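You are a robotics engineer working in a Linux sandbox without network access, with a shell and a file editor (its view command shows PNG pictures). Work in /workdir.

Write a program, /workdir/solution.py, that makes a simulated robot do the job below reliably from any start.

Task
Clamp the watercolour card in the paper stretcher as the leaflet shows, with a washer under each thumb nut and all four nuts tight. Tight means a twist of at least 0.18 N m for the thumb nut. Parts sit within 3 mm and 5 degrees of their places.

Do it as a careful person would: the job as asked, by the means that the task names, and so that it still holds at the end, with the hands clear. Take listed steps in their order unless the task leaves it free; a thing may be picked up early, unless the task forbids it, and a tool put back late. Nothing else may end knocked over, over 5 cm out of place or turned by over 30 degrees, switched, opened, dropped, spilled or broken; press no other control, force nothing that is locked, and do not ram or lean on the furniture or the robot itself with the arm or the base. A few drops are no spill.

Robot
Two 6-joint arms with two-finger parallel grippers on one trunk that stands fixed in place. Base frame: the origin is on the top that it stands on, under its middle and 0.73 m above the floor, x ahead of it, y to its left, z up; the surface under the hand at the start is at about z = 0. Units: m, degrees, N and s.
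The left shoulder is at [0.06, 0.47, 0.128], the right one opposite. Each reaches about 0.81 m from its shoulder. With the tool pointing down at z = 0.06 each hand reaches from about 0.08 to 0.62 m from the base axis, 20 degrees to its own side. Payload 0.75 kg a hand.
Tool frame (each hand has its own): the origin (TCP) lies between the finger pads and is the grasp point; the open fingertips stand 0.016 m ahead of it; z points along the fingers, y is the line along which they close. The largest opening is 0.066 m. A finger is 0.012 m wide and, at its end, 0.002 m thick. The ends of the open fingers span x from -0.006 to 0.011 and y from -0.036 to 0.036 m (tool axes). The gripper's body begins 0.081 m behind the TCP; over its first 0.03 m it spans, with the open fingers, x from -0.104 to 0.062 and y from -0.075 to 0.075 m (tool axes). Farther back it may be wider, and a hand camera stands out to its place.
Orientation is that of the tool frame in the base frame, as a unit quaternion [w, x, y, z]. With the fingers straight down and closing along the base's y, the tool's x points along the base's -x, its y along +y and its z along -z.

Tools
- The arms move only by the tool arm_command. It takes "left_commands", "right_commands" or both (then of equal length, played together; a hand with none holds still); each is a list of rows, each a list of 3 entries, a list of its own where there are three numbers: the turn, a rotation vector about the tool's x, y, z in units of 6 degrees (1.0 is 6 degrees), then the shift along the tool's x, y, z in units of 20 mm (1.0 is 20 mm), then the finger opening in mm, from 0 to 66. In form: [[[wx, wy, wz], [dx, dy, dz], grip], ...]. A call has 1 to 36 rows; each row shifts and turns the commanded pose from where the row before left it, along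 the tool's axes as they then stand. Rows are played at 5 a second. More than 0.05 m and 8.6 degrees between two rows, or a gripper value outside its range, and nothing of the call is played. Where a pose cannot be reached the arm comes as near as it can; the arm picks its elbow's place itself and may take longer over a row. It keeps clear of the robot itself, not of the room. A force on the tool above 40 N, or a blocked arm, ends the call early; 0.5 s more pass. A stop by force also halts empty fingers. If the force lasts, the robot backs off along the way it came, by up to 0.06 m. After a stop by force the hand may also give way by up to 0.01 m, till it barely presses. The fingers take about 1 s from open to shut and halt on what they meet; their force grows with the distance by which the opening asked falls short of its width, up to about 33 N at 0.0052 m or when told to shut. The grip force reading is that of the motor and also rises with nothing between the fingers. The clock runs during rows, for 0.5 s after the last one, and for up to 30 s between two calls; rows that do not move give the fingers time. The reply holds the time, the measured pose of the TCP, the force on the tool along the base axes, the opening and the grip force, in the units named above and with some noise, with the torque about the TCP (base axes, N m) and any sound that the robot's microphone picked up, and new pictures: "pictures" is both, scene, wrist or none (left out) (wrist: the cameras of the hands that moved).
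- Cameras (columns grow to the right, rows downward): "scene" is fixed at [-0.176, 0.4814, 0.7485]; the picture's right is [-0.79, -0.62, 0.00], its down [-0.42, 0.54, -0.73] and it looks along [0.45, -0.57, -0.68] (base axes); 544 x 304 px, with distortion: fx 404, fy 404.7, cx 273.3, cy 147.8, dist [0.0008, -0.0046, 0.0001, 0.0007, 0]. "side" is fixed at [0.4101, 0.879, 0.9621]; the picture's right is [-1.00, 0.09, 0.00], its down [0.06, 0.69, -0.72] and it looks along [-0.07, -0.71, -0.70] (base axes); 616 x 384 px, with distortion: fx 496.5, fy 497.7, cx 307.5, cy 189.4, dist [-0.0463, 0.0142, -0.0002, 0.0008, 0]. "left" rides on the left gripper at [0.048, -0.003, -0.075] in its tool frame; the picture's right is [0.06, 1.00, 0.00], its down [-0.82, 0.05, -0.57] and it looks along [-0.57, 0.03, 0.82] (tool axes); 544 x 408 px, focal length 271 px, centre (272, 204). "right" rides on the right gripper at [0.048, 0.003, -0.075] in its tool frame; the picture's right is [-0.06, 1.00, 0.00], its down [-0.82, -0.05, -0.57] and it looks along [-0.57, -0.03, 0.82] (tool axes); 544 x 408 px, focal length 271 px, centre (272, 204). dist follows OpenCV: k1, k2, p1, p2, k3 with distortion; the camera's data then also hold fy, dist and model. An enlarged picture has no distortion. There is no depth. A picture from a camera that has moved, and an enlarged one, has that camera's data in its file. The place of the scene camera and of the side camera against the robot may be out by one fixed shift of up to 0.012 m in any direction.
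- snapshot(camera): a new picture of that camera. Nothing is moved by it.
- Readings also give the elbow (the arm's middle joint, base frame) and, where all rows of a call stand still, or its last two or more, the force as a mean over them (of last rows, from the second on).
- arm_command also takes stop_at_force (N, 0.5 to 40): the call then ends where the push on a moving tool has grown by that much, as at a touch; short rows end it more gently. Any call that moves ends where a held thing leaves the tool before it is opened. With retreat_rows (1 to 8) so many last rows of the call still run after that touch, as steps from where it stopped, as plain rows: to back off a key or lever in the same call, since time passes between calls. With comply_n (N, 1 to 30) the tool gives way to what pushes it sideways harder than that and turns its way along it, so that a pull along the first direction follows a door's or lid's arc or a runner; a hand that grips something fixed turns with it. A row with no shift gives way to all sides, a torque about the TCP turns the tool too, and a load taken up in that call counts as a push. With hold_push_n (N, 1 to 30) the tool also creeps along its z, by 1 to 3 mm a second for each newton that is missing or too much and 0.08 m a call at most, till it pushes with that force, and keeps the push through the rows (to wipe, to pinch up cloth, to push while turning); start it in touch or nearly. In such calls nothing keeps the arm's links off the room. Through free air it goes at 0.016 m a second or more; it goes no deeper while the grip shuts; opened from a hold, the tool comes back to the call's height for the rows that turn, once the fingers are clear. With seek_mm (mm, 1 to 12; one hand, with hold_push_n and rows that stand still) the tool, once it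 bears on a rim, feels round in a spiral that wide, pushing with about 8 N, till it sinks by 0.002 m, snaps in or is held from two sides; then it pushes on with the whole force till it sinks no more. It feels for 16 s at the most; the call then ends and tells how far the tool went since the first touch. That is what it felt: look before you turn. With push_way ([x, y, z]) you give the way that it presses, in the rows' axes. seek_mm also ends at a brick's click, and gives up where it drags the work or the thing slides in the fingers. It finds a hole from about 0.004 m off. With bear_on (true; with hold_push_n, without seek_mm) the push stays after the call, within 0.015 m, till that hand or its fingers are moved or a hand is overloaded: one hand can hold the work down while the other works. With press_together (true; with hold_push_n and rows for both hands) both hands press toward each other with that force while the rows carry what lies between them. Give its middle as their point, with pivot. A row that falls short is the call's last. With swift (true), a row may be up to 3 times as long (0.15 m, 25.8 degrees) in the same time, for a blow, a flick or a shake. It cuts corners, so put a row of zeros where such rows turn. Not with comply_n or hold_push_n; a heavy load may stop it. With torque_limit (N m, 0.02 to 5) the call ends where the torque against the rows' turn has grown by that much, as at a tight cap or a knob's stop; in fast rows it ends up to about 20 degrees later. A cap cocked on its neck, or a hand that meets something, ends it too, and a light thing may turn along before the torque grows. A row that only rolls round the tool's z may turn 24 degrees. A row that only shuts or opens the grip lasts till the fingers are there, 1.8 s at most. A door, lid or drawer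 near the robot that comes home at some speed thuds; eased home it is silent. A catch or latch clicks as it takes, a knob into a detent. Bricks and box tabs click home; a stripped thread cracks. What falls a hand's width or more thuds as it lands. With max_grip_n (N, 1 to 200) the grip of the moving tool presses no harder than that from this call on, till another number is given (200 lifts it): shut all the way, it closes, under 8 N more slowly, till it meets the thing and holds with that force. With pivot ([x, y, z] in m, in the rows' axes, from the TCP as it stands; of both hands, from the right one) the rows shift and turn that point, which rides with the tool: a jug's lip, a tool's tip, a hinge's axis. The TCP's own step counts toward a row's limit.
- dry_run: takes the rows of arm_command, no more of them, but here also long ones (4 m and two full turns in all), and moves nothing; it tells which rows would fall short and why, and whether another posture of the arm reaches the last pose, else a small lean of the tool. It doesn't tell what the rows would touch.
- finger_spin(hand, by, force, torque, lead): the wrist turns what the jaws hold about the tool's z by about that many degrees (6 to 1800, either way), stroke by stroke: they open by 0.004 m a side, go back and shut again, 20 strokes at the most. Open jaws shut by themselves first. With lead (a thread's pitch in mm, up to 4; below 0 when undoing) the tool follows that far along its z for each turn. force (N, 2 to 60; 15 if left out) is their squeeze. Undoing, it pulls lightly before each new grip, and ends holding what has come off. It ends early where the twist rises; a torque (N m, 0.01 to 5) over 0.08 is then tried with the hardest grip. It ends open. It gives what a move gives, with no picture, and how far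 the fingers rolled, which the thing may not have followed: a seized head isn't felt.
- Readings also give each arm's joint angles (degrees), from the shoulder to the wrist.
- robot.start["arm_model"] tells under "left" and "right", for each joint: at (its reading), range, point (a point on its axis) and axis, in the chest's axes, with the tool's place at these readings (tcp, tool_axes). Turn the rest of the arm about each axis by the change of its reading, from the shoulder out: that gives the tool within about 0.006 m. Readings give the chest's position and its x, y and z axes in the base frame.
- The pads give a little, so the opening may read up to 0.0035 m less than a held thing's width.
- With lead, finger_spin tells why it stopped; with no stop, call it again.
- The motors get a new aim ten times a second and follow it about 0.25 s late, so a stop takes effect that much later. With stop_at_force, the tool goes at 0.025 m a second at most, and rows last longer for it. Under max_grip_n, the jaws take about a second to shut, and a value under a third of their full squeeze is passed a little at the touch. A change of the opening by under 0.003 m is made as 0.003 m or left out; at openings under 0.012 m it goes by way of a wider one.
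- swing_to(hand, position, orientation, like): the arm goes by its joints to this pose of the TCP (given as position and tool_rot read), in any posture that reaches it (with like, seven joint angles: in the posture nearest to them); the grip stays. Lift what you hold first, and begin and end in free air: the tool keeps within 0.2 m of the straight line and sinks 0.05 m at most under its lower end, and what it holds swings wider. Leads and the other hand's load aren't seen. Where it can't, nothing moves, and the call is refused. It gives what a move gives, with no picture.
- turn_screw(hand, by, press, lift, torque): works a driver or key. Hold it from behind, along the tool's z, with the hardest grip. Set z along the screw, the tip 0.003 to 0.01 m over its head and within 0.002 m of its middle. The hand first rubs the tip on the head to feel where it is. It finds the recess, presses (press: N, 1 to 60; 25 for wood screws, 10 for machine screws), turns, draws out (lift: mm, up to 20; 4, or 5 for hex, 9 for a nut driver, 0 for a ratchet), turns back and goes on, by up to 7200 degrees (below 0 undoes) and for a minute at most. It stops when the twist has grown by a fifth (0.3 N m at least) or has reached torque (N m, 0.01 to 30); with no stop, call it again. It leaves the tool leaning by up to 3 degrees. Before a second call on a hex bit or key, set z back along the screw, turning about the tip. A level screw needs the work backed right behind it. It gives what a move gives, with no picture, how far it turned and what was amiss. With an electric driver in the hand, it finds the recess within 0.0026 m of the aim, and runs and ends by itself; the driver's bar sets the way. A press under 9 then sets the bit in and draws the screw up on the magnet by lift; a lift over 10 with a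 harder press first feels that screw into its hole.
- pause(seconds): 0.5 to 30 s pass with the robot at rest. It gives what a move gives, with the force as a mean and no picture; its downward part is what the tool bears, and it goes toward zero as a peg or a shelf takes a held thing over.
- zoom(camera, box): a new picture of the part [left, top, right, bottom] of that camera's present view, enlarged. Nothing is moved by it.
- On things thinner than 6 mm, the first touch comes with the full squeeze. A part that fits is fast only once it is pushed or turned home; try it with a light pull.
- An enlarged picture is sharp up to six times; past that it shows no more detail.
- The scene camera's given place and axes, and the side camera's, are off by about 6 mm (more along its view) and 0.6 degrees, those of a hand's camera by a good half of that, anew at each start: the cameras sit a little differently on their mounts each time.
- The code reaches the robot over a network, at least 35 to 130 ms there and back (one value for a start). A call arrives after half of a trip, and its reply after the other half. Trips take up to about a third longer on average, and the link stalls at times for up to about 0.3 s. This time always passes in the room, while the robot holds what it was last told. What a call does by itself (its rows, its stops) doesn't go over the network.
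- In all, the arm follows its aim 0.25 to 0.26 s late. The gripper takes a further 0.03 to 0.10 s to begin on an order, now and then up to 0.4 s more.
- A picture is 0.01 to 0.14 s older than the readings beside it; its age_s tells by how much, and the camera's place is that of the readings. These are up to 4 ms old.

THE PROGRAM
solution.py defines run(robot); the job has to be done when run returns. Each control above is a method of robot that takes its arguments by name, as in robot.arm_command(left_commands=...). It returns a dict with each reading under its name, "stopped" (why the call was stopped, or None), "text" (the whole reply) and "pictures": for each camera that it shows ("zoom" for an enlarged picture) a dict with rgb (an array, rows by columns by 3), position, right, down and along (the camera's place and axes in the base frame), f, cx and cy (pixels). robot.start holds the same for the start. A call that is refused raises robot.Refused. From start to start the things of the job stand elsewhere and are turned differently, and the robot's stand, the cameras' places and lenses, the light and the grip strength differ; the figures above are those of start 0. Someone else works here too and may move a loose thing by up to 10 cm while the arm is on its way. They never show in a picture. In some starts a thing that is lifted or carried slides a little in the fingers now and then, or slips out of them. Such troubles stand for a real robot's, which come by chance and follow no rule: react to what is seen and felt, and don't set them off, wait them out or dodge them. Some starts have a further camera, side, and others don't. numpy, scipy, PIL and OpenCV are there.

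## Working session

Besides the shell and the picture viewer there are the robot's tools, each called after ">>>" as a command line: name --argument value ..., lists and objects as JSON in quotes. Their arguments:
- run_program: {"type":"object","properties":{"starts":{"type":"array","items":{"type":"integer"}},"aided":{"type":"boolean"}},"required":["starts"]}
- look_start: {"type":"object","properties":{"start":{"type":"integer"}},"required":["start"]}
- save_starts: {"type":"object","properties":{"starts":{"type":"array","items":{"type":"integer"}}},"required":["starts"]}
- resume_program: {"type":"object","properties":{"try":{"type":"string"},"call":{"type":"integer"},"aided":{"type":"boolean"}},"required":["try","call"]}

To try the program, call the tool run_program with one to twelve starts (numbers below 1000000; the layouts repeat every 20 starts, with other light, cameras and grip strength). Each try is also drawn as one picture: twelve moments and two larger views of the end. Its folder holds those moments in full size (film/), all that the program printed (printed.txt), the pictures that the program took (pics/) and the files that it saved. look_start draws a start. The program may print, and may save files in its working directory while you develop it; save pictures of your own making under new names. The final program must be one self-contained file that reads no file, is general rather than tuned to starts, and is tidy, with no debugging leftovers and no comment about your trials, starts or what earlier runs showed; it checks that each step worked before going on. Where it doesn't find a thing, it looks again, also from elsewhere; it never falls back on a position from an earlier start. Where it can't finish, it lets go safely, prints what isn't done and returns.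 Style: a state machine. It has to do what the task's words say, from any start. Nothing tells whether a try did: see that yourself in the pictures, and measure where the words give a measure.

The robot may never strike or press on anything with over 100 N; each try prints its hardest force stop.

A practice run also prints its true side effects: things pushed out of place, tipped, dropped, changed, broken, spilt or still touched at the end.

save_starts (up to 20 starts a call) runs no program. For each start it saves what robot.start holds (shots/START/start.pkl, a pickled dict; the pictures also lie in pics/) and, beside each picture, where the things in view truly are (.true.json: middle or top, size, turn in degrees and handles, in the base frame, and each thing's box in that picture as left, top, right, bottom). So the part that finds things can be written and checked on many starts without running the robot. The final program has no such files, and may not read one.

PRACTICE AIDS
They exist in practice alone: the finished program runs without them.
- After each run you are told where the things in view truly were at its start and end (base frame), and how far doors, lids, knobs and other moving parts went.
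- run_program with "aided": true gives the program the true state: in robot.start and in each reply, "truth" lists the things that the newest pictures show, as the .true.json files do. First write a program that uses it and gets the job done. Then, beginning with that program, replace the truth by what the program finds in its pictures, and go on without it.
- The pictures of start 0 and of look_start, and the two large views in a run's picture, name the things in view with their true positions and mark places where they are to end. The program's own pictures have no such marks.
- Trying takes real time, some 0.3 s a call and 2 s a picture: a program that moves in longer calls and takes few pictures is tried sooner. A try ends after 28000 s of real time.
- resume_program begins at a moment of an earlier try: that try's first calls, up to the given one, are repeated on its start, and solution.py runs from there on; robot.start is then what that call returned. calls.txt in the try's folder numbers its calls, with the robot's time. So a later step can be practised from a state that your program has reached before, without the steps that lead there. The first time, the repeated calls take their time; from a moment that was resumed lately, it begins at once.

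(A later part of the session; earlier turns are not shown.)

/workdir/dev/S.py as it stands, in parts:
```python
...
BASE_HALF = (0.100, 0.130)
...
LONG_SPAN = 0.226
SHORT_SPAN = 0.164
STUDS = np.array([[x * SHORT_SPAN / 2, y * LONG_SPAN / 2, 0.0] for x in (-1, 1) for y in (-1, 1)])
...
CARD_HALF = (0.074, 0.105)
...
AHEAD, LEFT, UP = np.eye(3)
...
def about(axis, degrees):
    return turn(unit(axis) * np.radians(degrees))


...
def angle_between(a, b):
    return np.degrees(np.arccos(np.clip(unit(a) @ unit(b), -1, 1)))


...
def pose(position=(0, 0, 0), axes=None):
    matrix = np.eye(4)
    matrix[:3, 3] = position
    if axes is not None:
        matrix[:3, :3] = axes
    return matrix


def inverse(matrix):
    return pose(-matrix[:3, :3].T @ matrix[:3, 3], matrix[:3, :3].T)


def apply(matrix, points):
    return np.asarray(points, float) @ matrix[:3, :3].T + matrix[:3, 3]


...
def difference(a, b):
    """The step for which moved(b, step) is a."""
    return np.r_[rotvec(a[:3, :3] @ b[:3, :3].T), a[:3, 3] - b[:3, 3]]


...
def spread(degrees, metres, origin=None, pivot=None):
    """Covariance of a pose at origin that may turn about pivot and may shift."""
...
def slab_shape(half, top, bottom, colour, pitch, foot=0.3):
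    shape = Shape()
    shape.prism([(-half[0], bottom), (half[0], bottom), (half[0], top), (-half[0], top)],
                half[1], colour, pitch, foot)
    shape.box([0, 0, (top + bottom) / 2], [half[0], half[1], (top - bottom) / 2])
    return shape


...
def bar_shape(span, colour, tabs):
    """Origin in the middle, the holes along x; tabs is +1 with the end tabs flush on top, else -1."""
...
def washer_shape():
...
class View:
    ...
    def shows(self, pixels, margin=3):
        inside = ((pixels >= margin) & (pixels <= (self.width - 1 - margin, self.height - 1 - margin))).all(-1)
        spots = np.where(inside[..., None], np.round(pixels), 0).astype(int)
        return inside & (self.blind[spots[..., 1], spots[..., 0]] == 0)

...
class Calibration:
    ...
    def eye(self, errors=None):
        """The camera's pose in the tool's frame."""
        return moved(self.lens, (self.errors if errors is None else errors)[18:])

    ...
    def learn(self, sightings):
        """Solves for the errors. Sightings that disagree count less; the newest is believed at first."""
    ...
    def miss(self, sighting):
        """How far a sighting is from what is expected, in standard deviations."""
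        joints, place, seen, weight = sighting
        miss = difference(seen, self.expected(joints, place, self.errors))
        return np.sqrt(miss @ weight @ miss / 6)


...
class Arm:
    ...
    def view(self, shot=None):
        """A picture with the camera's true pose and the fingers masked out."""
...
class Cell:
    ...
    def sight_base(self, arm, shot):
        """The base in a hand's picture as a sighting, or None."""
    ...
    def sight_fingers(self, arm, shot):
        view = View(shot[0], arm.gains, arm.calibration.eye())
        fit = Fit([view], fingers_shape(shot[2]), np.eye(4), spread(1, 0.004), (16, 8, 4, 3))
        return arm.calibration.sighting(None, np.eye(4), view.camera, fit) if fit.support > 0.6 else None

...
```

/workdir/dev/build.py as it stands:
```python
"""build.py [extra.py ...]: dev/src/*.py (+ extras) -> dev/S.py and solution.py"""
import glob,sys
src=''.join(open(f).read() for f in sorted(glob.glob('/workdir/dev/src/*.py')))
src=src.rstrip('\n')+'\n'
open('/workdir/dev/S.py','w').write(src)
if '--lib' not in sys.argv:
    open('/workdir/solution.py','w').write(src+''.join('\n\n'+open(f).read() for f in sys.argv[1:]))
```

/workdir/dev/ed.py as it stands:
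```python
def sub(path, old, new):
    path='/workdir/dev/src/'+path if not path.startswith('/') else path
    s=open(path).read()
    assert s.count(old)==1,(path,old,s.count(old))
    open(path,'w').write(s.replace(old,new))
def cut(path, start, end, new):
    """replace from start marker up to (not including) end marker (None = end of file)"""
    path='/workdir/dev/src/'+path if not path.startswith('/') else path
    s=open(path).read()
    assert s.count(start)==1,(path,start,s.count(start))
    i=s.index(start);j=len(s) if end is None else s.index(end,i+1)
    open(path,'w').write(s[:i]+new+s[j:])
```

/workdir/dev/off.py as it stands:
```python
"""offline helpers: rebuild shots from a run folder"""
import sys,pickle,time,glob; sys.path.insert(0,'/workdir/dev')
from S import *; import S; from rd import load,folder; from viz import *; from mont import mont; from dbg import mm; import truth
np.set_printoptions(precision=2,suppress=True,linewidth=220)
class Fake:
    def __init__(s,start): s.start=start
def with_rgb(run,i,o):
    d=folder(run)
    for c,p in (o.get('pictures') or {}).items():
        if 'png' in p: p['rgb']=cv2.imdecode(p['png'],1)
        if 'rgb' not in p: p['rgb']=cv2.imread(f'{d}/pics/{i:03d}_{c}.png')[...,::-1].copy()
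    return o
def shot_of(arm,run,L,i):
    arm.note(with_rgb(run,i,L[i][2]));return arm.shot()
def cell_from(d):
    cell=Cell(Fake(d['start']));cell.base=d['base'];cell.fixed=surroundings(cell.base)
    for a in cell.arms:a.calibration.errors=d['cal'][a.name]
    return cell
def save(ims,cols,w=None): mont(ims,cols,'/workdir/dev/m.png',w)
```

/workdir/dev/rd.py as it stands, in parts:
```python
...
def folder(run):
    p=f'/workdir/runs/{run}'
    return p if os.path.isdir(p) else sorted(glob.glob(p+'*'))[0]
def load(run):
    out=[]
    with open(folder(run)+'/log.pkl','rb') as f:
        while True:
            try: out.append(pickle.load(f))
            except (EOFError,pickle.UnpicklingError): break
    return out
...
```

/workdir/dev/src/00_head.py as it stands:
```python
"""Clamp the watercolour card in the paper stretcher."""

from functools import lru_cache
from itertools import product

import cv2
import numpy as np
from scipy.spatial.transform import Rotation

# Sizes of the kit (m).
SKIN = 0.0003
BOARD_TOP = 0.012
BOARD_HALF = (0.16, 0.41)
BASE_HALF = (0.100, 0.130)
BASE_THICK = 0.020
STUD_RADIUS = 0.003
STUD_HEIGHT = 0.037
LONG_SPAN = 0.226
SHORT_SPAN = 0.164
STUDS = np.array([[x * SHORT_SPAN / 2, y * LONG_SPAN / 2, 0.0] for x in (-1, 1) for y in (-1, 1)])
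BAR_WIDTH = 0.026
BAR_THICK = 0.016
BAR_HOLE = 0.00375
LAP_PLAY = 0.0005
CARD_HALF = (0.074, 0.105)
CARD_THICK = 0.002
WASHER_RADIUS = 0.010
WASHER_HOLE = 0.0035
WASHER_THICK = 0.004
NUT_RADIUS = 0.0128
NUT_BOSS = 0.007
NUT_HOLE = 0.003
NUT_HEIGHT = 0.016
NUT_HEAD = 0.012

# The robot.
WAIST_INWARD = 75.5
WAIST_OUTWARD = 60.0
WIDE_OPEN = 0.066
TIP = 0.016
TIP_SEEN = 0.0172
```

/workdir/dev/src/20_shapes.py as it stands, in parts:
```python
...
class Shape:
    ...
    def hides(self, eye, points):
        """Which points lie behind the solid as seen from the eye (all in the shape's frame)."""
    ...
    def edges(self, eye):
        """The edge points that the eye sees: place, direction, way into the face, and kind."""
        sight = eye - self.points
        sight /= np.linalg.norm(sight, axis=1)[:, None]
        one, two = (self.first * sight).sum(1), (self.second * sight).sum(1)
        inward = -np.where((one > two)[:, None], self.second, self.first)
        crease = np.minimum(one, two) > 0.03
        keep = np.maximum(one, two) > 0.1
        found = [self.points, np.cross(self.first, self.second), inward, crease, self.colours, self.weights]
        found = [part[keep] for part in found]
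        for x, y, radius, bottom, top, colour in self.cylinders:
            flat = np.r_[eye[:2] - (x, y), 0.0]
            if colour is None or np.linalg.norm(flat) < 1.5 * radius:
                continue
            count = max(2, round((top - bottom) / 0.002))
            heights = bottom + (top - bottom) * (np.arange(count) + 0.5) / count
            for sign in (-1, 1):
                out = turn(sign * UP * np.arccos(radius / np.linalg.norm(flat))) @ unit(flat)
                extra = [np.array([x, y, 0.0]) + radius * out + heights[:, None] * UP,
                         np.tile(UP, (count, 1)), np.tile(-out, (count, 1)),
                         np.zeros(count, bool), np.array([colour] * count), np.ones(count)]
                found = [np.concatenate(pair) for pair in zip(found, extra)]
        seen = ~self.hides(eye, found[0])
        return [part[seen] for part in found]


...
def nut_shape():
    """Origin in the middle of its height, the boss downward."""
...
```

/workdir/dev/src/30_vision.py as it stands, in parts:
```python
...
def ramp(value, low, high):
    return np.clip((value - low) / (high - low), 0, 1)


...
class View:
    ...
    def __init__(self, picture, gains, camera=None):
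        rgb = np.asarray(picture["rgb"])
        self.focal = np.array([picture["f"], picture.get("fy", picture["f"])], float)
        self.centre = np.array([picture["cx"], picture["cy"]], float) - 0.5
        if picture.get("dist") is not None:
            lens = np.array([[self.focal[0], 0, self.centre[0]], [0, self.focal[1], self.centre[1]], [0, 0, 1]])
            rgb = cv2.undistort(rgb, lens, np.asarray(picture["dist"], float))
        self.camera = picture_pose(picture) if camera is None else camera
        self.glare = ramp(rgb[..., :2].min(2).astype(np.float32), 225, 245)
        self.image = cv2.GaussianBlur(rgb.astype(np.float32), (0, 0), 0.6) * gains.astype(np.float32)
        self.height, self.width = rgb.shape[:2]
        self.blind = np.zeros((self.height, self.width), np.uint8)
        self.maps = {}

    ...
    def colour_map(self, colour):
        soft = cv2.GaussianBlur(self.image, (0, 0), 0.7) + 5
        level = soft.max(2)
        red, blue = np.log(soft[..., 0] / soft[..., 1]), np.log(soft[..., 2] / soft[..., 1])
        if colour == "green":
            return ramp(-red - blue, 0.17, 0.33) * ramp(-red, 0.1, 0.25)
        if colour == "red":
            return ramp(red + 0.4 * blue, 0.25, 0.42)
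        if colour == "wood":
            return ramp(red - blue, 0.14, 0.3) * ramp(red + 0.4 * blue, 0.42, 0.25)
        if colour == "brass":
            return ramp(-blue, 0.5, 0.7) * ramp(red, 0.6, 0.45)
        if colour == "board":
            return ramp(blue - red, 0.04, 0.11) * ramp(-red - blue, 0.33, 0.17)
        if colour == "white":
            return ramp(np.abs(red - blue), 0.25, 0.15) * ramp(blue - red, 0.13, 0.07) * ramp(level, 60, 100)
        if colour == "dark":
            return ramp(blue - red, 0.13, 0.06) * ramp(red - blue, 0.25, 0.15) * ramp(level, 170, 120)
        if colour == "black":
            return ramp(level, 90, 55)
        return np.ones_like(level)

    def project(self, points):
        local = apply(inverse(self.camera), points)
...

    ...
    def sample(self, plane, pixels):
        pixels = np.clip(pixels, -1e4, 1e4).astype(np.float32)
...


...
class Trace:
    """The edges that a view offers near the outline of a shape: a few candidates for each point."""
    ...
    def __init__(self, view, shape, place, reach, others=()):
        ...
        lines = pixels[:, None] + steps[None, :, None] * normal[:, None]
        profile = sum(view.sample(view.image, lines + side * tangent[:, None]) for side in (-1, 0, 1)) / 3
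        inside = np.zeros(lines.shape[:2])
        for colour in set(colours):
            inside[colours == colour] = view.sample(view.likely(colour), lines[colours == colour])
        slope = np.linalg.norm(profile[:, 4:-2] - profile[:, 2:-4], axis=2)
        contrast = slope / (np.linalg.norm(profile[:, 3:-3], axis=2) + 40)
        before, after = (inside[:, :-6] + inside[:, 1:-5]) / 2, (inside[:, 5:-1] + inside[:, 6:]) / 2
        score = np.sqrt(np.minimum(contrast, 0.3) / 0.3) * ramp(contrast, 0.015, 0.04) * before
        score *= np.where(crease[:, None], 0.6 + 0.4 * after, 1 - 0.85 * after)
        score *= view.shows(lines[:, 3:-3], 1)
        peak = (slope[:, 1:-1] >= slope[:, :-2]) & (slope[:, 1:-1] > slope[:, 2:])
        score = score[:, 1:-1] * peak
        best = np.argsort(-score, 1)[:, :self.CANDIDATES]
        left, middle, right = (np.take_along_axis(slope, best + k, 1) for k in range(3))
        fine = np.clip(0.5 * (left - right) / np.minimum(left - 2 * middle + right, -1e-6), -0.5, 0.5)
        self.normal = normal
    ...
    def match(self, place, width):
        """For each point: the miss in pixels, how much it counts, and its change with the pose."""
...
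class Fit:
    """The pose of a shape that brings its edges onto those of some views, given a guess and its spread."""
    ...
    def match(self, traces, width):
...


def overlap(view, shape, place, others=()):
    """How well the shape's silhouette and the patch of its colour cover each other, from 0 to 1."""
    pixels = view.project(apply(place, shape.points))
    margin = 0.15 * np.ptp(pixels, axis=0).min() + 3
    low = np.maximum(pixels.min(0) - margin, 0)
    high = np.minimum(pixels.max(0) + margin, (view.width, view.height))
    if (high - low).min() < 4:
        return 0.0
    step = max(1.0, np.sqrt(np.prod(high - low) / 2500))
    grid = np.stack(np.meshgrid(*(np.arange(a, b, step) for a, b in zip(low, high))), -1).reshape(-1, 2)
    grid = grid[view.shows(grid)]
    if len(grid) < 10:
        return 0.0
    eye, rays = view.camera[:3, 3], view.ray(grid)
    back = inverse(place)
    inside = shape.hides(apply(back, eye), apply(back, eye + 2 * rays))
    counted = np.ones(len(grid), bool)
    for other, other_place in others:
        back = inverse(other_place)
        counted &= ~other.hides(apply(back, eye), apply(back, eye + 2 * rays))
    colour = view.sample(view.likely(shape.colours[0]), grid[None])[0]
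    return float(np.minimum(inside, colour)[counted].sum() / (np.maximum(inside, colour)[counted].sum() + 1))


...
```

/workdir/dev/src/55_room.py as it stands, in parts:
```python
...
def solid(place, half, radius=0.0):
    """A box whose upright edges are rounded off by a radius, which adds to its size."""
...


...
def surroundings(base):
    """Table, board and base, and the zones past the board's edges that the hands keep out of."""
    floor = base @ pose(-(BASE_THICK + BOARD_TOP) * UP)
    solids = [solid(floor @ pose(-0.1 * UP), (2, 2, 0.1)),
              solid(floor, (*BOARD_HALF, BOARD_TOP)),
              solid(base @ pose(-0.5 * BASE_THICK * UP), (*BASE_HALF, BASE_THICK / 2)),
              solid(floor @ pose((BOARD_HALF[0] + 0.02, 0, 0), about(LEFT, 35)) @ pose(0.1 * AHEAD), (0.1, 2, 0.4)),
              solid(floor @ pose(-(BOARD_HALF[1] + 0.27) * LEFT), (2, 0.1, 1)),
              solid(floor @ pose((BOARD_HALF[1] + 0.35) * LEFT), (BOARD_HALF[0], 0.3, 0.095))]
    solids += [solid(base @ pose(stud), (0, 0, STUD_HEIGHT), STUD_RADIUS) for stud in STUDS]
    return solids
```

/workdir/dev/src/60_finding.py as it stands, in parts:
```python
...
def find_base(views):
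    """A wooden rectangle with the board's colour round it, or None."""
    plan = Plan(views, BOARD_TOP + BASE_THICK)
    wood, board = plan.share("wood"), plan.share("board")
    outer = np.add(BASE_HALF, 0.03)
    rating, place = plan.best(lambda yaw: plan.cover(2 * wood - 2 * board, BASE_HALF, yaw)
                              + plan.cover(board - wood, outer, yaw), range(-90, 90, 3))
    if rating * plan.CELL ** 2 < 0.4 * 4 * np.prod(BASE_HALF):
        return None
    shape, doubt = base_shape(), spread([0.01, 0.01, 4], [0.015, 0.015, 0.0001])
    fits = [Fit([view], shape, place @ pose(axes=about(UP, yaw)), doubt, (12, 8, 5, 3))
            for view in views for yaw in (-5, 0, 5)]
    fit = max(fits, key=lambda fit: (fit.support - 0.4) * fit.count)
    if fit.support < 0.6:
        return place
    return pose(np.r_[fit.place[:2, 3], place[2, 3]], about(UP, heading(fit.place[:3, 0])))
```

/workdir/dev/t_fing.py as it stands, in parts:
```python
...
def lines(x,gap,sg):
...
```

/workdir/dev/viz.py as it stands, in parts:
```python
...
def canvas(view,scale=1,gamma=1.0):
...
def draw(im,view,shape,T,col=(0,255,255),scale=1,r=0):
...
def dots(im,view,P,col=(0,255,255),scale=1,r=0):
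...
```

View /workdir/dev/m.png

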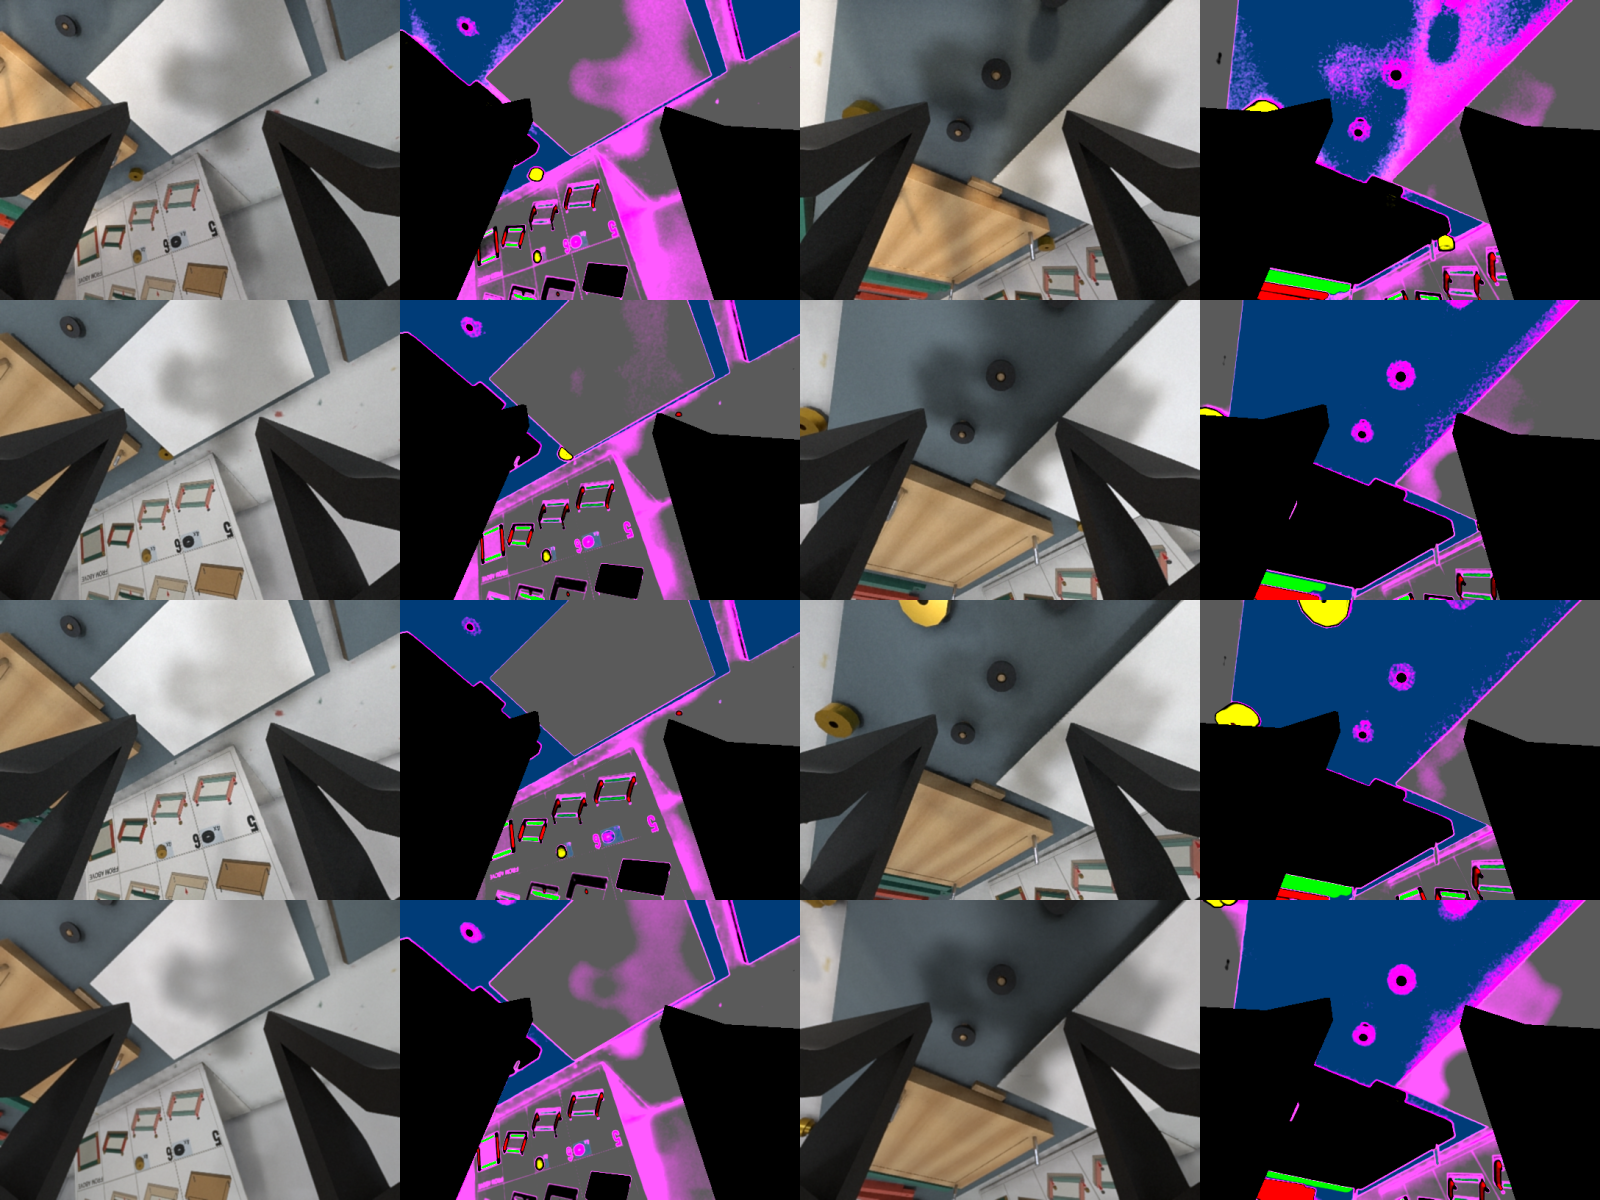

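```bash
cd /workdir/dev; python3 - <<'EOF'
from ed import *
sub('30_vision.py',"self.glare = ramp(rgb[..., :2].min(2).astype(np.float32), 225, 245)","self.glare = ramp(rgb.max(2).astype(np.float32), 235, 250)")
cut('30_vision.py','        if colour == "dark":','        if colour == "black":','''        if colour == "dark":
            tone = np.log(level) + 2.5 * np.minimum(np.hypot(red, blue), 0.25)
            tone = np.where(self.blind, 6, cv2.GaussianBlur(tone, (0, 0), 0.8)).astype(np.float32)
            around = cv2.morphologyEx(tone, cv2.MORPH_CLOSE, np.ones((71, 71), np.uint8))
            return ramp(around - tone, 0.12, 0.4) * ramp(level, 170, 120) * ramp(np.hypot(red, blue), 0.25, 0.15)
''')
sub('30_vision.py',"return ramp(-blue, 0.5, 0.7) * ramp(red, 0.6, 0.45)","return ramp(-blue, 0.35, 0.7) * ramp(red, 0.65, 0.5)")
sub('30_vision.py',"""        score = np.sqrt(""","""        if colours[0] in ("brass", "white"):
            before = np.maximum(before, view.sample(view.glare, lines[:, :-6]))
        score = np.sqrt(""")
sub('30_vision.py',"    counted = np.ones(len(grid), bool)\n","    counted = (view.sample(view.glare, grid[None])[0] < 0.5) | (shape.colours[0] == \"white\")\n")
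sub('20_shapes.py',"""        seen = ~self.hides(eye, found[0])
""","""        found[3] = found[3] | self.hides(eye, 2 * (found[0] - 0.001 * found[2]) - eye)
        seen = ~self.hides(eye, found[0])
""")
EOF
python3 build.py --lib; cat > t_nutdim.py <<'EOF'
from off import *
from scipy.optimize import minimize
sets=[]
for run in ('012_start11','012_start15','012_start16','012_start1'):
    d=pickle.load(open(folder(run)+'/data.pkl','rb'));cell=cell_from(d);N={}
    for tag,h,s,t in d['data']:
        if tag=='thumb nut': N.setdefault(tuple(t['centre']),[t,d['W']]).append(getattr(cell,h).view(s))
    sets+=list(N.values())
S.NUT_HEAD=0.011;S.NUT_BOSS=0.0075;S.NUT_HOLE=0.0032
nut=nut_shape()
st=[np.eye(3),about(AHEAD,180)]+[about(UP,y)@about(AHEAD,t) for t,n in((35,8),(90,12),(145,6)) for y in np.arange(n)*360/n]
ims=[];fits=[]
for t,W,*vs in sets:
    p=apply(W,t['centre'])+np.random.normal(0,0.001,3);t0=time.time()
    fs=[Fit(vs,nut,pose(p,a),spread(20,0.004),(10,5,3)) for a in st]
    r=[f.support+np.mean([overlap(v,nut,f.place) for v in vs]) for f in fs];f=fs[np.argmax(r)]
    alt=max([x for x,g in zip(r,fs) if angle_between(g.place[:3,2],f.place[:3,2])>40])
    f=Fit(vs,nut,f.place,spread(20,0.004),(3,3));fits.append((vs,f.place))
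    print(t['tilt'],round(angle_between(f.place[:3,2],UP),1),1000*(apply(inverse(W),f.place[:3,3])-t['centre']),'sup %.2f r %.2f alt %.2f'%(f.support,max(r),alt),round(time.time()-t0,2))
    for v in vs:
        im=canvas(v,3);draw(im,v,nut,f.place,(255,0,0),3,1);u=(v.project(f.place[:3,3])+.5)*3
        ims.append(cv2.getRectSubPix(im,(200,200),tuple(map(float,u))))
save(ims,8)
def cost(x):
    S.NUT_RADIUS,S.NUT_HEAD,S.NUT_BOSS,S.NUT_HOLE=np.array(x)/1000;n=nut_shape();c=0
    for vs,P in fits:
        f=Fit(vs,n,P,spread(20,0.004),(3,));tr=[Trace(v,n,f.place,3) for v in vs];c+=f.match(tr,0.6)[1].mean()
    return c
x0=np.array([12.8,11,7.5,3.2])
for k in range(4):
    print(k,[(round(x0[k]+e,1),round(cost(x0+e*np.eye(4)[k]),2)) for e in np.array([-1,-.5,-.25,0,.25,.5,1])*(1 if k in(1,2) else .4)])
EOF
python3 t_nutdim.py
```

```text
90 90.1 [-4.92 -2.07 -1.24] sup 0.57 r 1.37 alt 0.94 0.33
25 23.5 [-3.54 -2.72 -1.24] sup 0.80 r 1.72 alt 1.45 0.33
0 1.7 [-2.9  -1.59  0.47] sup 0.89 r 1.70 alt 1.31 0.33
0 0.6 [ 0.91 -0.33 -3.68] sup 0.88 r 1.76 alt 1.41 0.33
0 0.5 [ 0.15 -0.15 -4.24] sup 0.85 r 1.73 alt 1.37 0.33
0 1.9 [-0.05 -0.01 -3.81] sup 0.89 r 1.76 alt 1.41 0.35
0 5.9 [ 1.04 -0.   -0.71] sup 0.88 r 1.76 alt 1.58 0.32
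180 178.3 [0.53 2.46 4.37] sup 0.81 r 1.62 alt 1.50 0.33
0 0.9 [-0.66  0.67 -3.23] sup 0.88 r 1.78 alt 1.39 0.33
0 3.5 [-0.44  0.43 -2.76] sup 0.87 r 1.75 alt 1.40 0.34
180 179.3 [ 0.23  0.64 -4.03] sup 0.82 r 1.70 alt 1.37 0.33
20 20.2 [ 0.3  -0.18 -3.72] sup 0.88 r 1.81 alt 1.45 0.33
0 0.6 [ 0.82  0.93 -3.49] sup 0.89 r 1.58 alt 1.27 0.32
90 90.0 [ 0.92  0.36 -4.39] sup 0.81 r 1.64 alt 1.04 0.33
0 1.2 [ 0.92  0.7  -3.46] sup 0.87 r 1.74 alt 1.42 0.32
90 89.4 [-0.21 -0.2  -3.19] sup 0.58 r 1.34 alt 1.06 0.33
0 [(np.float64(12.4), np.float64(7.33)), (np.float64(12.6), np.float64(7.49)), (np.float64(12.7), np.float64(7.5)), (np.float64(12.8), np.float64(7.05)), (np.float64(12.9), np.float64(6.33)), (np.float64(13.0), np.float64(5.96)), (np.float64(13.2), np.float64(4.65))]
1 [(np.float64(10.0), np.float64(6.82)), (np.float64(10.5), np.float64(7.02)), (np.float64(10.8), np.float64(7.16)), (np.float64(11.0), np.float64(7.05)), (np.float64(11.2), np.float64(6.94)), (np.float64(11.5), np.float64(6.75)), (np.float64(12.0), np.float64(6.53))]
2 [(np.float64(6.5), np.float64(6.84)), (np.float64(7.0), np.float64(6.92)), (np.float64(7.2), np.float64(6.98)), (np.float64(7.5), np.float64(7.05)), (np.float64(7.8), np.float64(7.1)), (np.float64(8.0), np.float64(6.96)), (np.float64(8.5), np.float64(6.93))]
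3 [(np.float64(2.8), np.float64(6.53)), (np.float64(3.0), np.float64(6.97)), (np.float64(3.1), np.float64(7.07)), (np.float64(3.2), np.float64(7.05)), (np.float64(3.3), np.float64(6.88)), (np.float64(3.4), np.float64(6.66)), (np.float64(3.6), np.float64(6.21))]
```

View /workdir/dev/m.png

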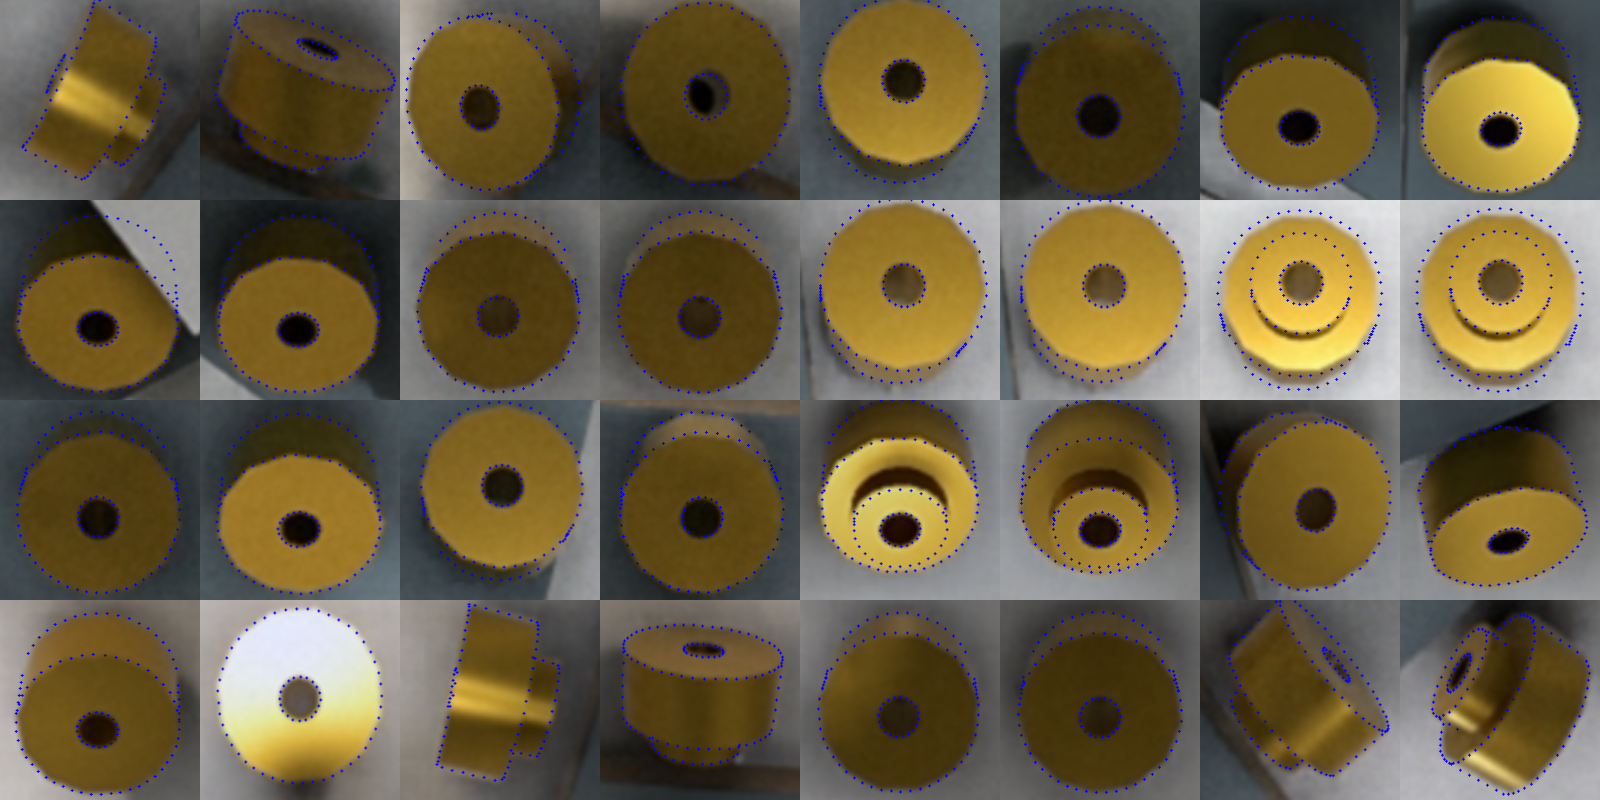

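```bash
cd /workdir/dev; cat > t_acc.py <<'EOF'
from off import *
SH={'washer':washer_shape(),'watercolour card':slab_shape(CARD_HALF,.001,-.001,'white',.004),'long clamp bar':bar_shape(LONG_SPAN,'green',-1),'short clamp bar':bar_shape(SHORT_SPAN,'red',1)}
for run in sys.argv[1:]:
    d=pickle.load(open(folder(run)+'/data.pkl','rb'));cell=cell_from(d);W=d['W'];print(run)
    V=[(tag,h,getattr(cell,h).view(s),t) for tag,h,s,t in d['data']]
    for tag,h,v,t in V:
        if tag not in SH or t['tilt']: continue
        P=W@pose(t['centre'],about(UP,t['yaw']+(90 if 'card' in tag else 0)))
        f=Fit([v],SH[tag],P,spread(3,0.005),(8,5,3,3))
        vs=[x[2] for x in V if x[1]==h and x[2].shows(x[2].project(P[:3,3]),20)]
        g=Fit(vs,SH[tag],P,spread(3,0.005),(8,5,3,3))
        print('  %-8s'%tag[:8],h[0],t['centre'][:2],mm(difference(f.place,P)),'%.2f'%f.support,'| multi',len(vs),mm(difference(g.place,P)),'%.2f'%g.support)
EOF
python3 t_acc.py 012_start11 012_start15 012_start16 012_start1
```

```text
012_start11
  watercol l [0.42, 0.172] [ 0.33  0.42 -0.07 -3.55  1.17 -4.05] 0.91 | multi 10 [ 0.01  0.61  1.18 -1.88 -0.41 -4.93] 0.47
  washer   l [0.3, 0.143] [-3.55 -2.17 -0.   -3.14 -0.26 -1.95] 0.69 | multi 8 [ 0.27  0.25  0.01 -2.49 -1.45 -4.09] 0.42
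  short cl r [0.36, -0.413] [-0.03  0.16  0.   -0.62 -0.95 -3.22] 1.00 | multi 10 [-0.85  0.04 -0.01 -0.35 -0.68 -4.37] 0.96
  long cla r [0.36, -0.353] [-0.54 -0.08 -0.07  1.63 -0.4  -6.2 ] 0.94 | multi 8 [-1.61  0.06 -0.03 -0.23 -0.67 -4.59] 0.92
012_start15
  watercol l [0.42, 0.222] [ 0.11 -0.15 -0.01 -0.23  0.22 -3.74] 1.00 | multi 8 [ 0.3  -0.08 -0.02  0.1   0.03 -3.93] 0.82
  washer   l [0.3, 0.193] [-2.97 -1.68  0.   -0.91  1.64 -0.99] 0.64 | multi 4 [-0.49 -0.28 -0.    0.    0.33 -4.33] 0.77
  short cl r [0.339, -0.38] [-0.13 -0.22  0.04 -0.34 -0.5  -2.37] 1.00 | multi 8 [-1.13  0.13  0.13  0.9  -0.32 -3.93] 0.90
  long cla r [0.296, -0.301] [-1.17 -1.25  0.13  0.2   0.4  -5.76] 0.85 | multi 10 [-1.2   0.17  0.56  0.49 -0.13 -4.  ] 0.92
  short cl r [0.36, -0.423] [-0.18  0.02 -0.07  0.1  -0.25 -2.45] 1.00 | multi 10 [-0.81  0.03 -0.03  0.97 -0.33 -4.06] 0.93
012_start16
  watercol l [0.42, 0.222] [ 0.09  0.18 -0.1  -0.71  0.68 -4.3 ] 1.00 | multi 8 [ 0.12  0.11  0.05 -0.98  0.45 -4.5 ] 0.71
  washer   l [0.3, 0.193] [-3.47 -1.94  0.   -1.04  1.19 -2.35] 0.69 | multi 5 [-3.56  0.76 -0.01 -0.58  0.44 -4.36] 0.60
  long cla r [0.36, -0.243] [-0.74 -1.15 -0.16 -0.05  0.18 -6.98] 0.87 | multi 10 [-0.28 -0.    0.01 -0.25 -0.19 -4.05] 0.96
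  short cl r [0.36, -0.363] [-0.17  0.18  0.05 -1.54 -0.5  -2.98] 1.00 | multi 12 [-0.54  0.14 -0.01 -0.54 -0.04 -3.56] 0.98
  long cla r [0.36, -0.303] [-0.33 -0.48 -0.01  0.1  -0.14 -5.35] 0.98 | multi 12 [-0.85  0.02  0.04 -0.51 -0.26 -3.86] 0.95
  short cl r [0.331, -0.5] [ 0.23  0.74 -0.15 -0.84 -0.07 -3.38] 1.00 | multi 8 [-0.2   0.12 -0.13 -0.75 -0.1  -3.52] 0.94
012_start1
  watercol l [0.42, 0.172] [ 0.04 -0.12 -0.01  0.61  0.02 -3.15] 0.94 | multi 6 [ 0.16 -0.32 -0.09  0.9   0.02 -3.69] 0.78
  washer   l [0.3, 0.143] [-3.67 -1.85  0.01  0.2   1.13 -2.14] 0.64 | multi 8 [ 0.2   0.75  0.    0.92  0.41 -3.96] 0.62
  long cla r [0.36, -0.293] [-1.48 -0.55 -0.11  0.73  0.34 -5.54] 0.84 | multi 7 [-0.62  0.11  0.05  0.93 -0.02 -4.6 ] 0.92
  short cl r [0.314, -0.395] [ 0.08  0.33  0.49 -0.56 -0.66 -1.28] 1.00 | multi 9 [-0.42 -0.21  0.48  0.91 -0.49 -4.7 ] 0.95
  short cl r [0.36, -0.473] [-0.04  0.23 -0.02 -0.91 -0.4  -1.09] 1.00 | multi 8 [-2.09  0.03  0.06  1.19 -0.8  -4.7 ] 0.94
```

```bash
cd /workdir/dev; cat > t.py <<'EOF'
from off import *
ims=[]
d=pickle.load(open(folder('012_start15')+'/data.pkl','rb'));cell=cell_from(d);B=cell.base
for tag,h,s,t in d['data']:
    v=getattr(cell,h).view(s)
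    for st in STUDS:
        p=apply(B,st);r=p-v.camera[:3,3];u=v.project(p+0.005*UP)
        if np.linalg.norm(r)<0.23 and angle_between(r,-UP)>38 and v.shows(u,45) and v.shows(v.project(p+0.037*UP),10) and (r[:2]@st[:2])<0:
            k=5;im=canvas(v,k)
            for z,c in ((0,(255,0,0)),(0.033,(0,255,0)),(0.037,(0,0,255))): dots(im,v,p+z*UP,c,k,2)
            co=np.sign(st)*(*BASE_HALF,0)
            for z,c in ((0,(255,0,0)),(-0.020,(0,255,0)),(-0.024,(0,0,255))):
                for w in np.linspace(0,.03,4):
                    for e in (AHEAD,LEFT): dots(im,v,apply(B,co-np.sign(st)*e*w+z*UP),c,k,2)
            ims.append(cv2.getRectSubPix(im,(450,450),tuple(map(float,u*k))))
print(len(ims));save(ims[:6],3)
EOF
python3 t.py
```

```text
1
```

View /workdir/dev/m.png

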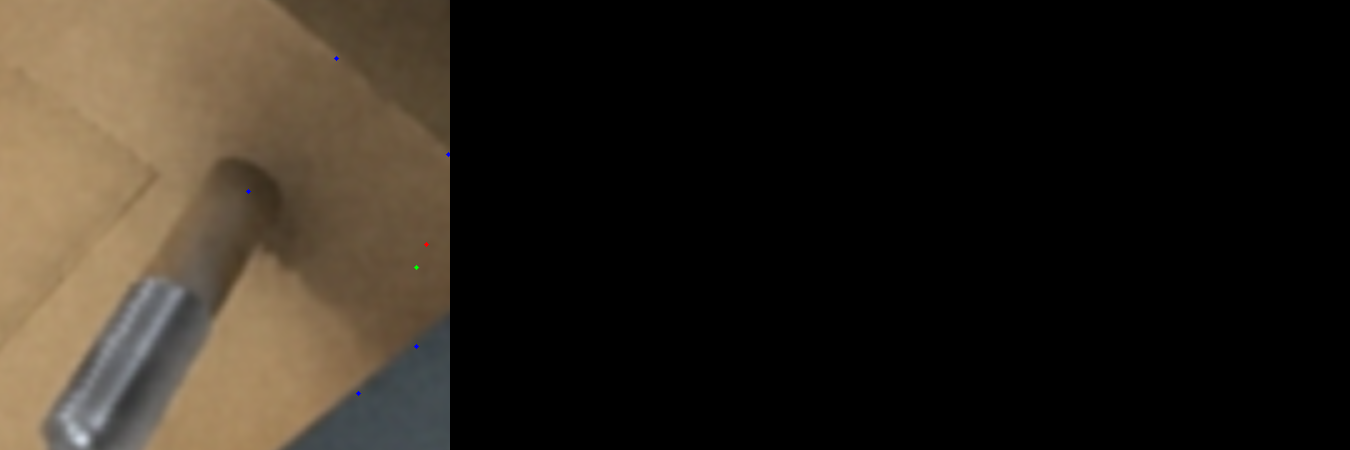

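```bash
cd /workdir/dev; cat > t.py <<'EOF'
from off import *
ims=[];VS=[]
for run in ('012_start15','012_start16'):
  d=pickle.load(open(folder(run)+'/data.pkl','rb'));cell=cell_from(d);B=cell.base
  for tag,h,s,t in d['data']:
    v=getattr(cell,h).view(s);VS.append((v,B))
    for st in STUDS:
        p=apply(B,st);r=p-v.camera[:3,3];u=v.project(p+0.012*UP)
        if np.linalg.norm(r)<0.25 and angle_between(r,-UP)>40 and v.shows(u,25) and v.shows(v.project(p+0.037*UP),10) and v.shows(v.project(p),10):
            k=3;im=canvas(v,k)
            for z,c in ((0,(255,0,0)),(0.033,(0,255,0)),(0.037,(0,0,255))): dots(im,v,p+z*UP,c,k,2)
            co=np.sign(st)*(*BASE_HALF,0)
            for z,c in ((0,(255,0,0)),(-0.020,(0,255,0)),(-0.024,(0,0,255))):
                for w in np.linspace(0,.03,4):
                    for e in (AHEAD,LEFT): dots(im,v,apply(B,co-np.sign(st)*e*w+z*UP),c,k,1)
            ims.append((np.linalg.norm(r),cv2.getRectSubPix(im,(400,400),tuple(map(float,u*k)))))
print(len(ims));save([i for _,i in sorted(ims,key=lambda x:x[0])[:8]],4)
for z in np.arange(0.017,0.027,0.001):
    sh=slab_shape(BASE_HALF,0,-z,'wood',0.005);tot=0
    for v,B in VS:
        tr=Trace(v,sh,B,3)
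        if len(tr.points): tot+=tr.match(B,0.6)[1][tr.points[:,2]<-z+1e-4].sum()
    print(round(z,3),round(tot,1),end=' | ')
EOF
python3 t.py
```

```text
3
0.017 187.3 | 0.018 239.0 | 0.019 197.4 | 0.02 128.4 | 0.021 99.0 | 0.022 87.5 | 0.023 73.0 | 0.024 51.0 | 0.025 34.1 | 0.026 24.1 | 
```

View /workdir/dev/m.png

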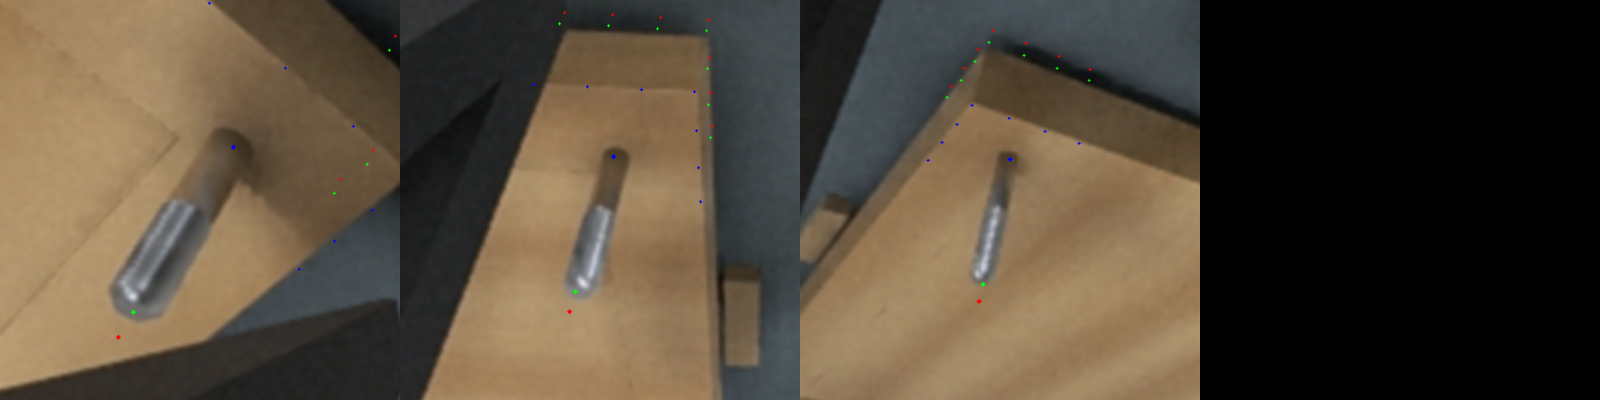

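```bash
cd /workdir/dev; python3 - <<'EOF'
from ed import *
sub('00_head.py','BASE_THICK = 0.020\n','BASE_TOP = 0.036\nBASE_THICK = 0.018\n')
sub('00_head.py','STUD_HEIGHT = 0.037','STUD_HEIGHT = 0.033')
sub('00_head.py','NUT_RADIUS = 0.0128\nNUT_BOSS = 0.007\nNUT_HOLE = 0.003\n','NUT_RADIUS = 0.01265\nNUT_BOSS = 0.0076\nNUT_HOLE = 0.0031\n')
sub('00_head.py','NUT_HEAD = 0.012','NUT_HEAD = 0.011')
sub('55_room.py','-(BASE_THICK + BOARD_TOP) * UP','-BASE_TOP * UP')
sub('55_room.py','solid(base @ pose(-0.5 * BASE_THICK * UP), (*BASE_HALF, BASE_THICK / 2))','solid(floor, (*BASE_HALF, BASE_TOP))')
sub('60_finding.py','BOARD_TOP + BASE_THICK','BASE_TOP')
sub('/workdir/dev/x4.py','0.032]','BASE_TOP]')
EOF
python3 build.py --lib
cat > t_recal.py <<'EOF'
from off import *
for run in sys.argv[1:]:
    d=pickle.load(open(folder(run)+'/data.pkl','rb'))
    if d['base'][2,3]<0.034:
        d['base'][2,3]=0.036
        for h in d['cal']: d['cal'][h][17]+=0.004
    cell=cell_from(d)
    for a in cell.arms:
        shots=[s for tag,h,s,t in d['data'] if tag=='cal' and h==a.name]
        if not shots: continue
        a.calibration.covariance=np.diag(a.calibration.SIGMA**2)*0.01
        for _ in range(2):
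            G=list(filter(None,[cell.sight_base(a,s) for s in shots]+[cell.sight_fingers(a,s) for s in shots[::3]]));a.calibration.learn(G)
        print(run,a.name,np.array([a.calibration.miss(g) for g in G]));d['cal'][a.name]=a.calibration.errors
    pickle.dump(d,open(folder(run)+'/data.pkl','wb'))
EOF
R="012_start11 012_start15 012_start16 012_start1"; python3 t_recal.py $R; python3 t_acc.py $R
```

```text
012_start11 left [0.31 0.39 3.12 0.43 0.65 0.48 0.82 0.56 0.56 0.6  0.68 0.66 0.63 0.83]
012_start11 right [0.53 0.41 0.71 0.91 1.01 0.64 0.47 0.44 0.57 0.67 0.42 0.4  0.49 0.54]
012_start15 left [0.32 0.41 1.78 0.7  0.61 0.89 0.4  0.39 0.56 0.59 0.41 0.4  0.2  0.37]
012_start15 right [0.45 0.67 0.55 0.23 0.47 0.19 0.32 0.5  0.64 0.42 0.32 0.29 0.28 0.29]
012_start16 left [0.53 0.45 0.55 0.61 0.4  0.5  0.16 0.36 0.39 0.92 0.52 0.61 0.52 0.77]
012_start16 right [0.48 0.73 0.36 0.59 0.46 0.72 0.46 1.1  0.4  0.34 0.75 0.77 0.77 0.7 ]
012_start1 right [0.19 0.46 0.34 0.88 0.33 0.3  0.35 0.34 1.02 0.43 0.33 0.45 0.35 0.5 ]
012_start11
  watercol l [0.42, 0.172] [ 0.25  0.31 -0.08 -2.94  1.07 -0.18] 0.91 | multi 10 [ 0.05  0.52  0.77 -1.37 -0.25 -1.02] 0.54
  washer   l [0.3, 0.143] [-3.89 -2.37  0.   -2.56 -0.01  1.42] 0.70 | multi 8 [-0.26 -0.72  0.01 -2.05 -0.95 -0.08] 0.48
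  short cl r [0.36, -0.413] [ 0.24  0.09  0.   -0.35 -0.85  0.29] 1.00 | multi 10 [-0.85  0.03  0.   -0.35 -0.65 -0.4 ] 0.96
  long cla r [0.36, -0.353] [-0.28 -0.18 -0.08  2.02 -0.28 -2.89] 0.94 | multi 9 [-1.65  0.03 -0.   -0.3  -0.62 -0.59] 0.91
012_start15
  watercol l [0.42, 0.222] [ 0.08 -0.17 -0.01 -0.18  0.16  0.16] 1.00 | multi 8 [ 0.29 -0.09 -0.03  0.13 -0.01  0.  ] 0.82
  washer   l [0.3, 0.193] [-3.08 -1.92  0.01 -0.8   1.55  2.65] 0.64 | multi 4 [-1.07 -0.66  0.   -0.    0.4  -0.46] 0.77
  short cl r [0.339, -0.38] [ 0.19 -0.27  0.04 -0.02 -0.37  1.04] 1.00 | multi 8 [-1.1   0.12  0.13  0.86 -0.3   0.03] 0.90
  long cla r [0.296, -0.301] [-1.25 -1.31  0.12  0.21  0.41 -1.98] 0.84 | multi 10 [-1.21  0.15  0.56  0.47 -0.13 -0.06] 0.92
  short cl r [0.36, -0.423] [ 0.14 -0.02 -0.08  0.42 -0.1   0.97] 1.00 | multi 10 [-0.78  0.03 -0.03  0.92 -0.29 -0.08] 0.93
012_start16
  watercol l [0.42, 0.222] [ 0.02  0.1  -0.04 -0.28  0.44 -0.21] 1.00 | multi 8 [ 0.05  0.06  0.06 -0.55  0.39 -0.4 ] 0.72
  washer   l [0.3, 0.193] [-3.88 -2.15 -0.   -0.49  0.96  1.08] 0.70 | multi 5 [-2.69  0.5  -0.02 -0.2   0.45 -0.27] 0.61
  long cla r [0.36, -0.243] [-0.86 -1.28 -0.21 -0.08  0.18 -3.17] 0.87 | multi 10 [-0.27 -0.01  0.01 -0.27 -0.2  -0.08] 0.96
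  short cl r [0.36, -0.363] [ 0.15  0.13  0.04 -1.21 -0.42  0.51] 1.00 | multi 12 [-0.53  0.13 -0.01 -0.55 -0.05  0.39] 0.98
  long cla r [0.36, -0.303] [-0.07 -0.52 -0.03  0.46 -0.07 -1.85] 0.98 | multi 12 [-0.85  0.01  0.04 -0.51 -0.27  0.11] 0.95
  short cl r [0.331, -0.5] [-0.07  0.7  -0.15 -0.52 -0.24  0.06] 1.00 | multi 8 [-0.2   0.11 -0.13 -0.77 -0.12  0.42] 0.94
012_start1
  watercol l [0.42, 0.172] [ 0.03 -0.14 -0.01  0.62  0.03  0.83] 0.94 | multi 6 [ 0.16 -0.32 -0.09  0.9   0.02  0.31] 0.78
  washer   l [0.3, 0.143] [-4.04 -2.05  0.01  0.29  0.96  1.4 ] 0.65 | multi 8 [0.2  0.76 0.01 0.92 0.41 0.04] 0.62
  long cla r [0.36, -0.293] [-1.21 -0.61 -0.13  1.11  0.53 -2.17] 0.84 | multi 7 [-0.61  0.1   0.05  0.92 -0.01 -0.62] 0.92
  short cl r [0.314, -0.395] [ 0.22  0.33  0.49 -0.34 -0.56  2.31] 1.00 | multi 9 [-0.41 -0.21  0.49  0.89 -0.47 -0.72] 0.95
  short cl r [0.36, -0.473] [-0.11  0.19 -0.02 -0.7  -0.39  2.52] 1.00 | multi 8 [-2.07  0.03  0.06  1.17 -0.78 -0.72] 0.94
```

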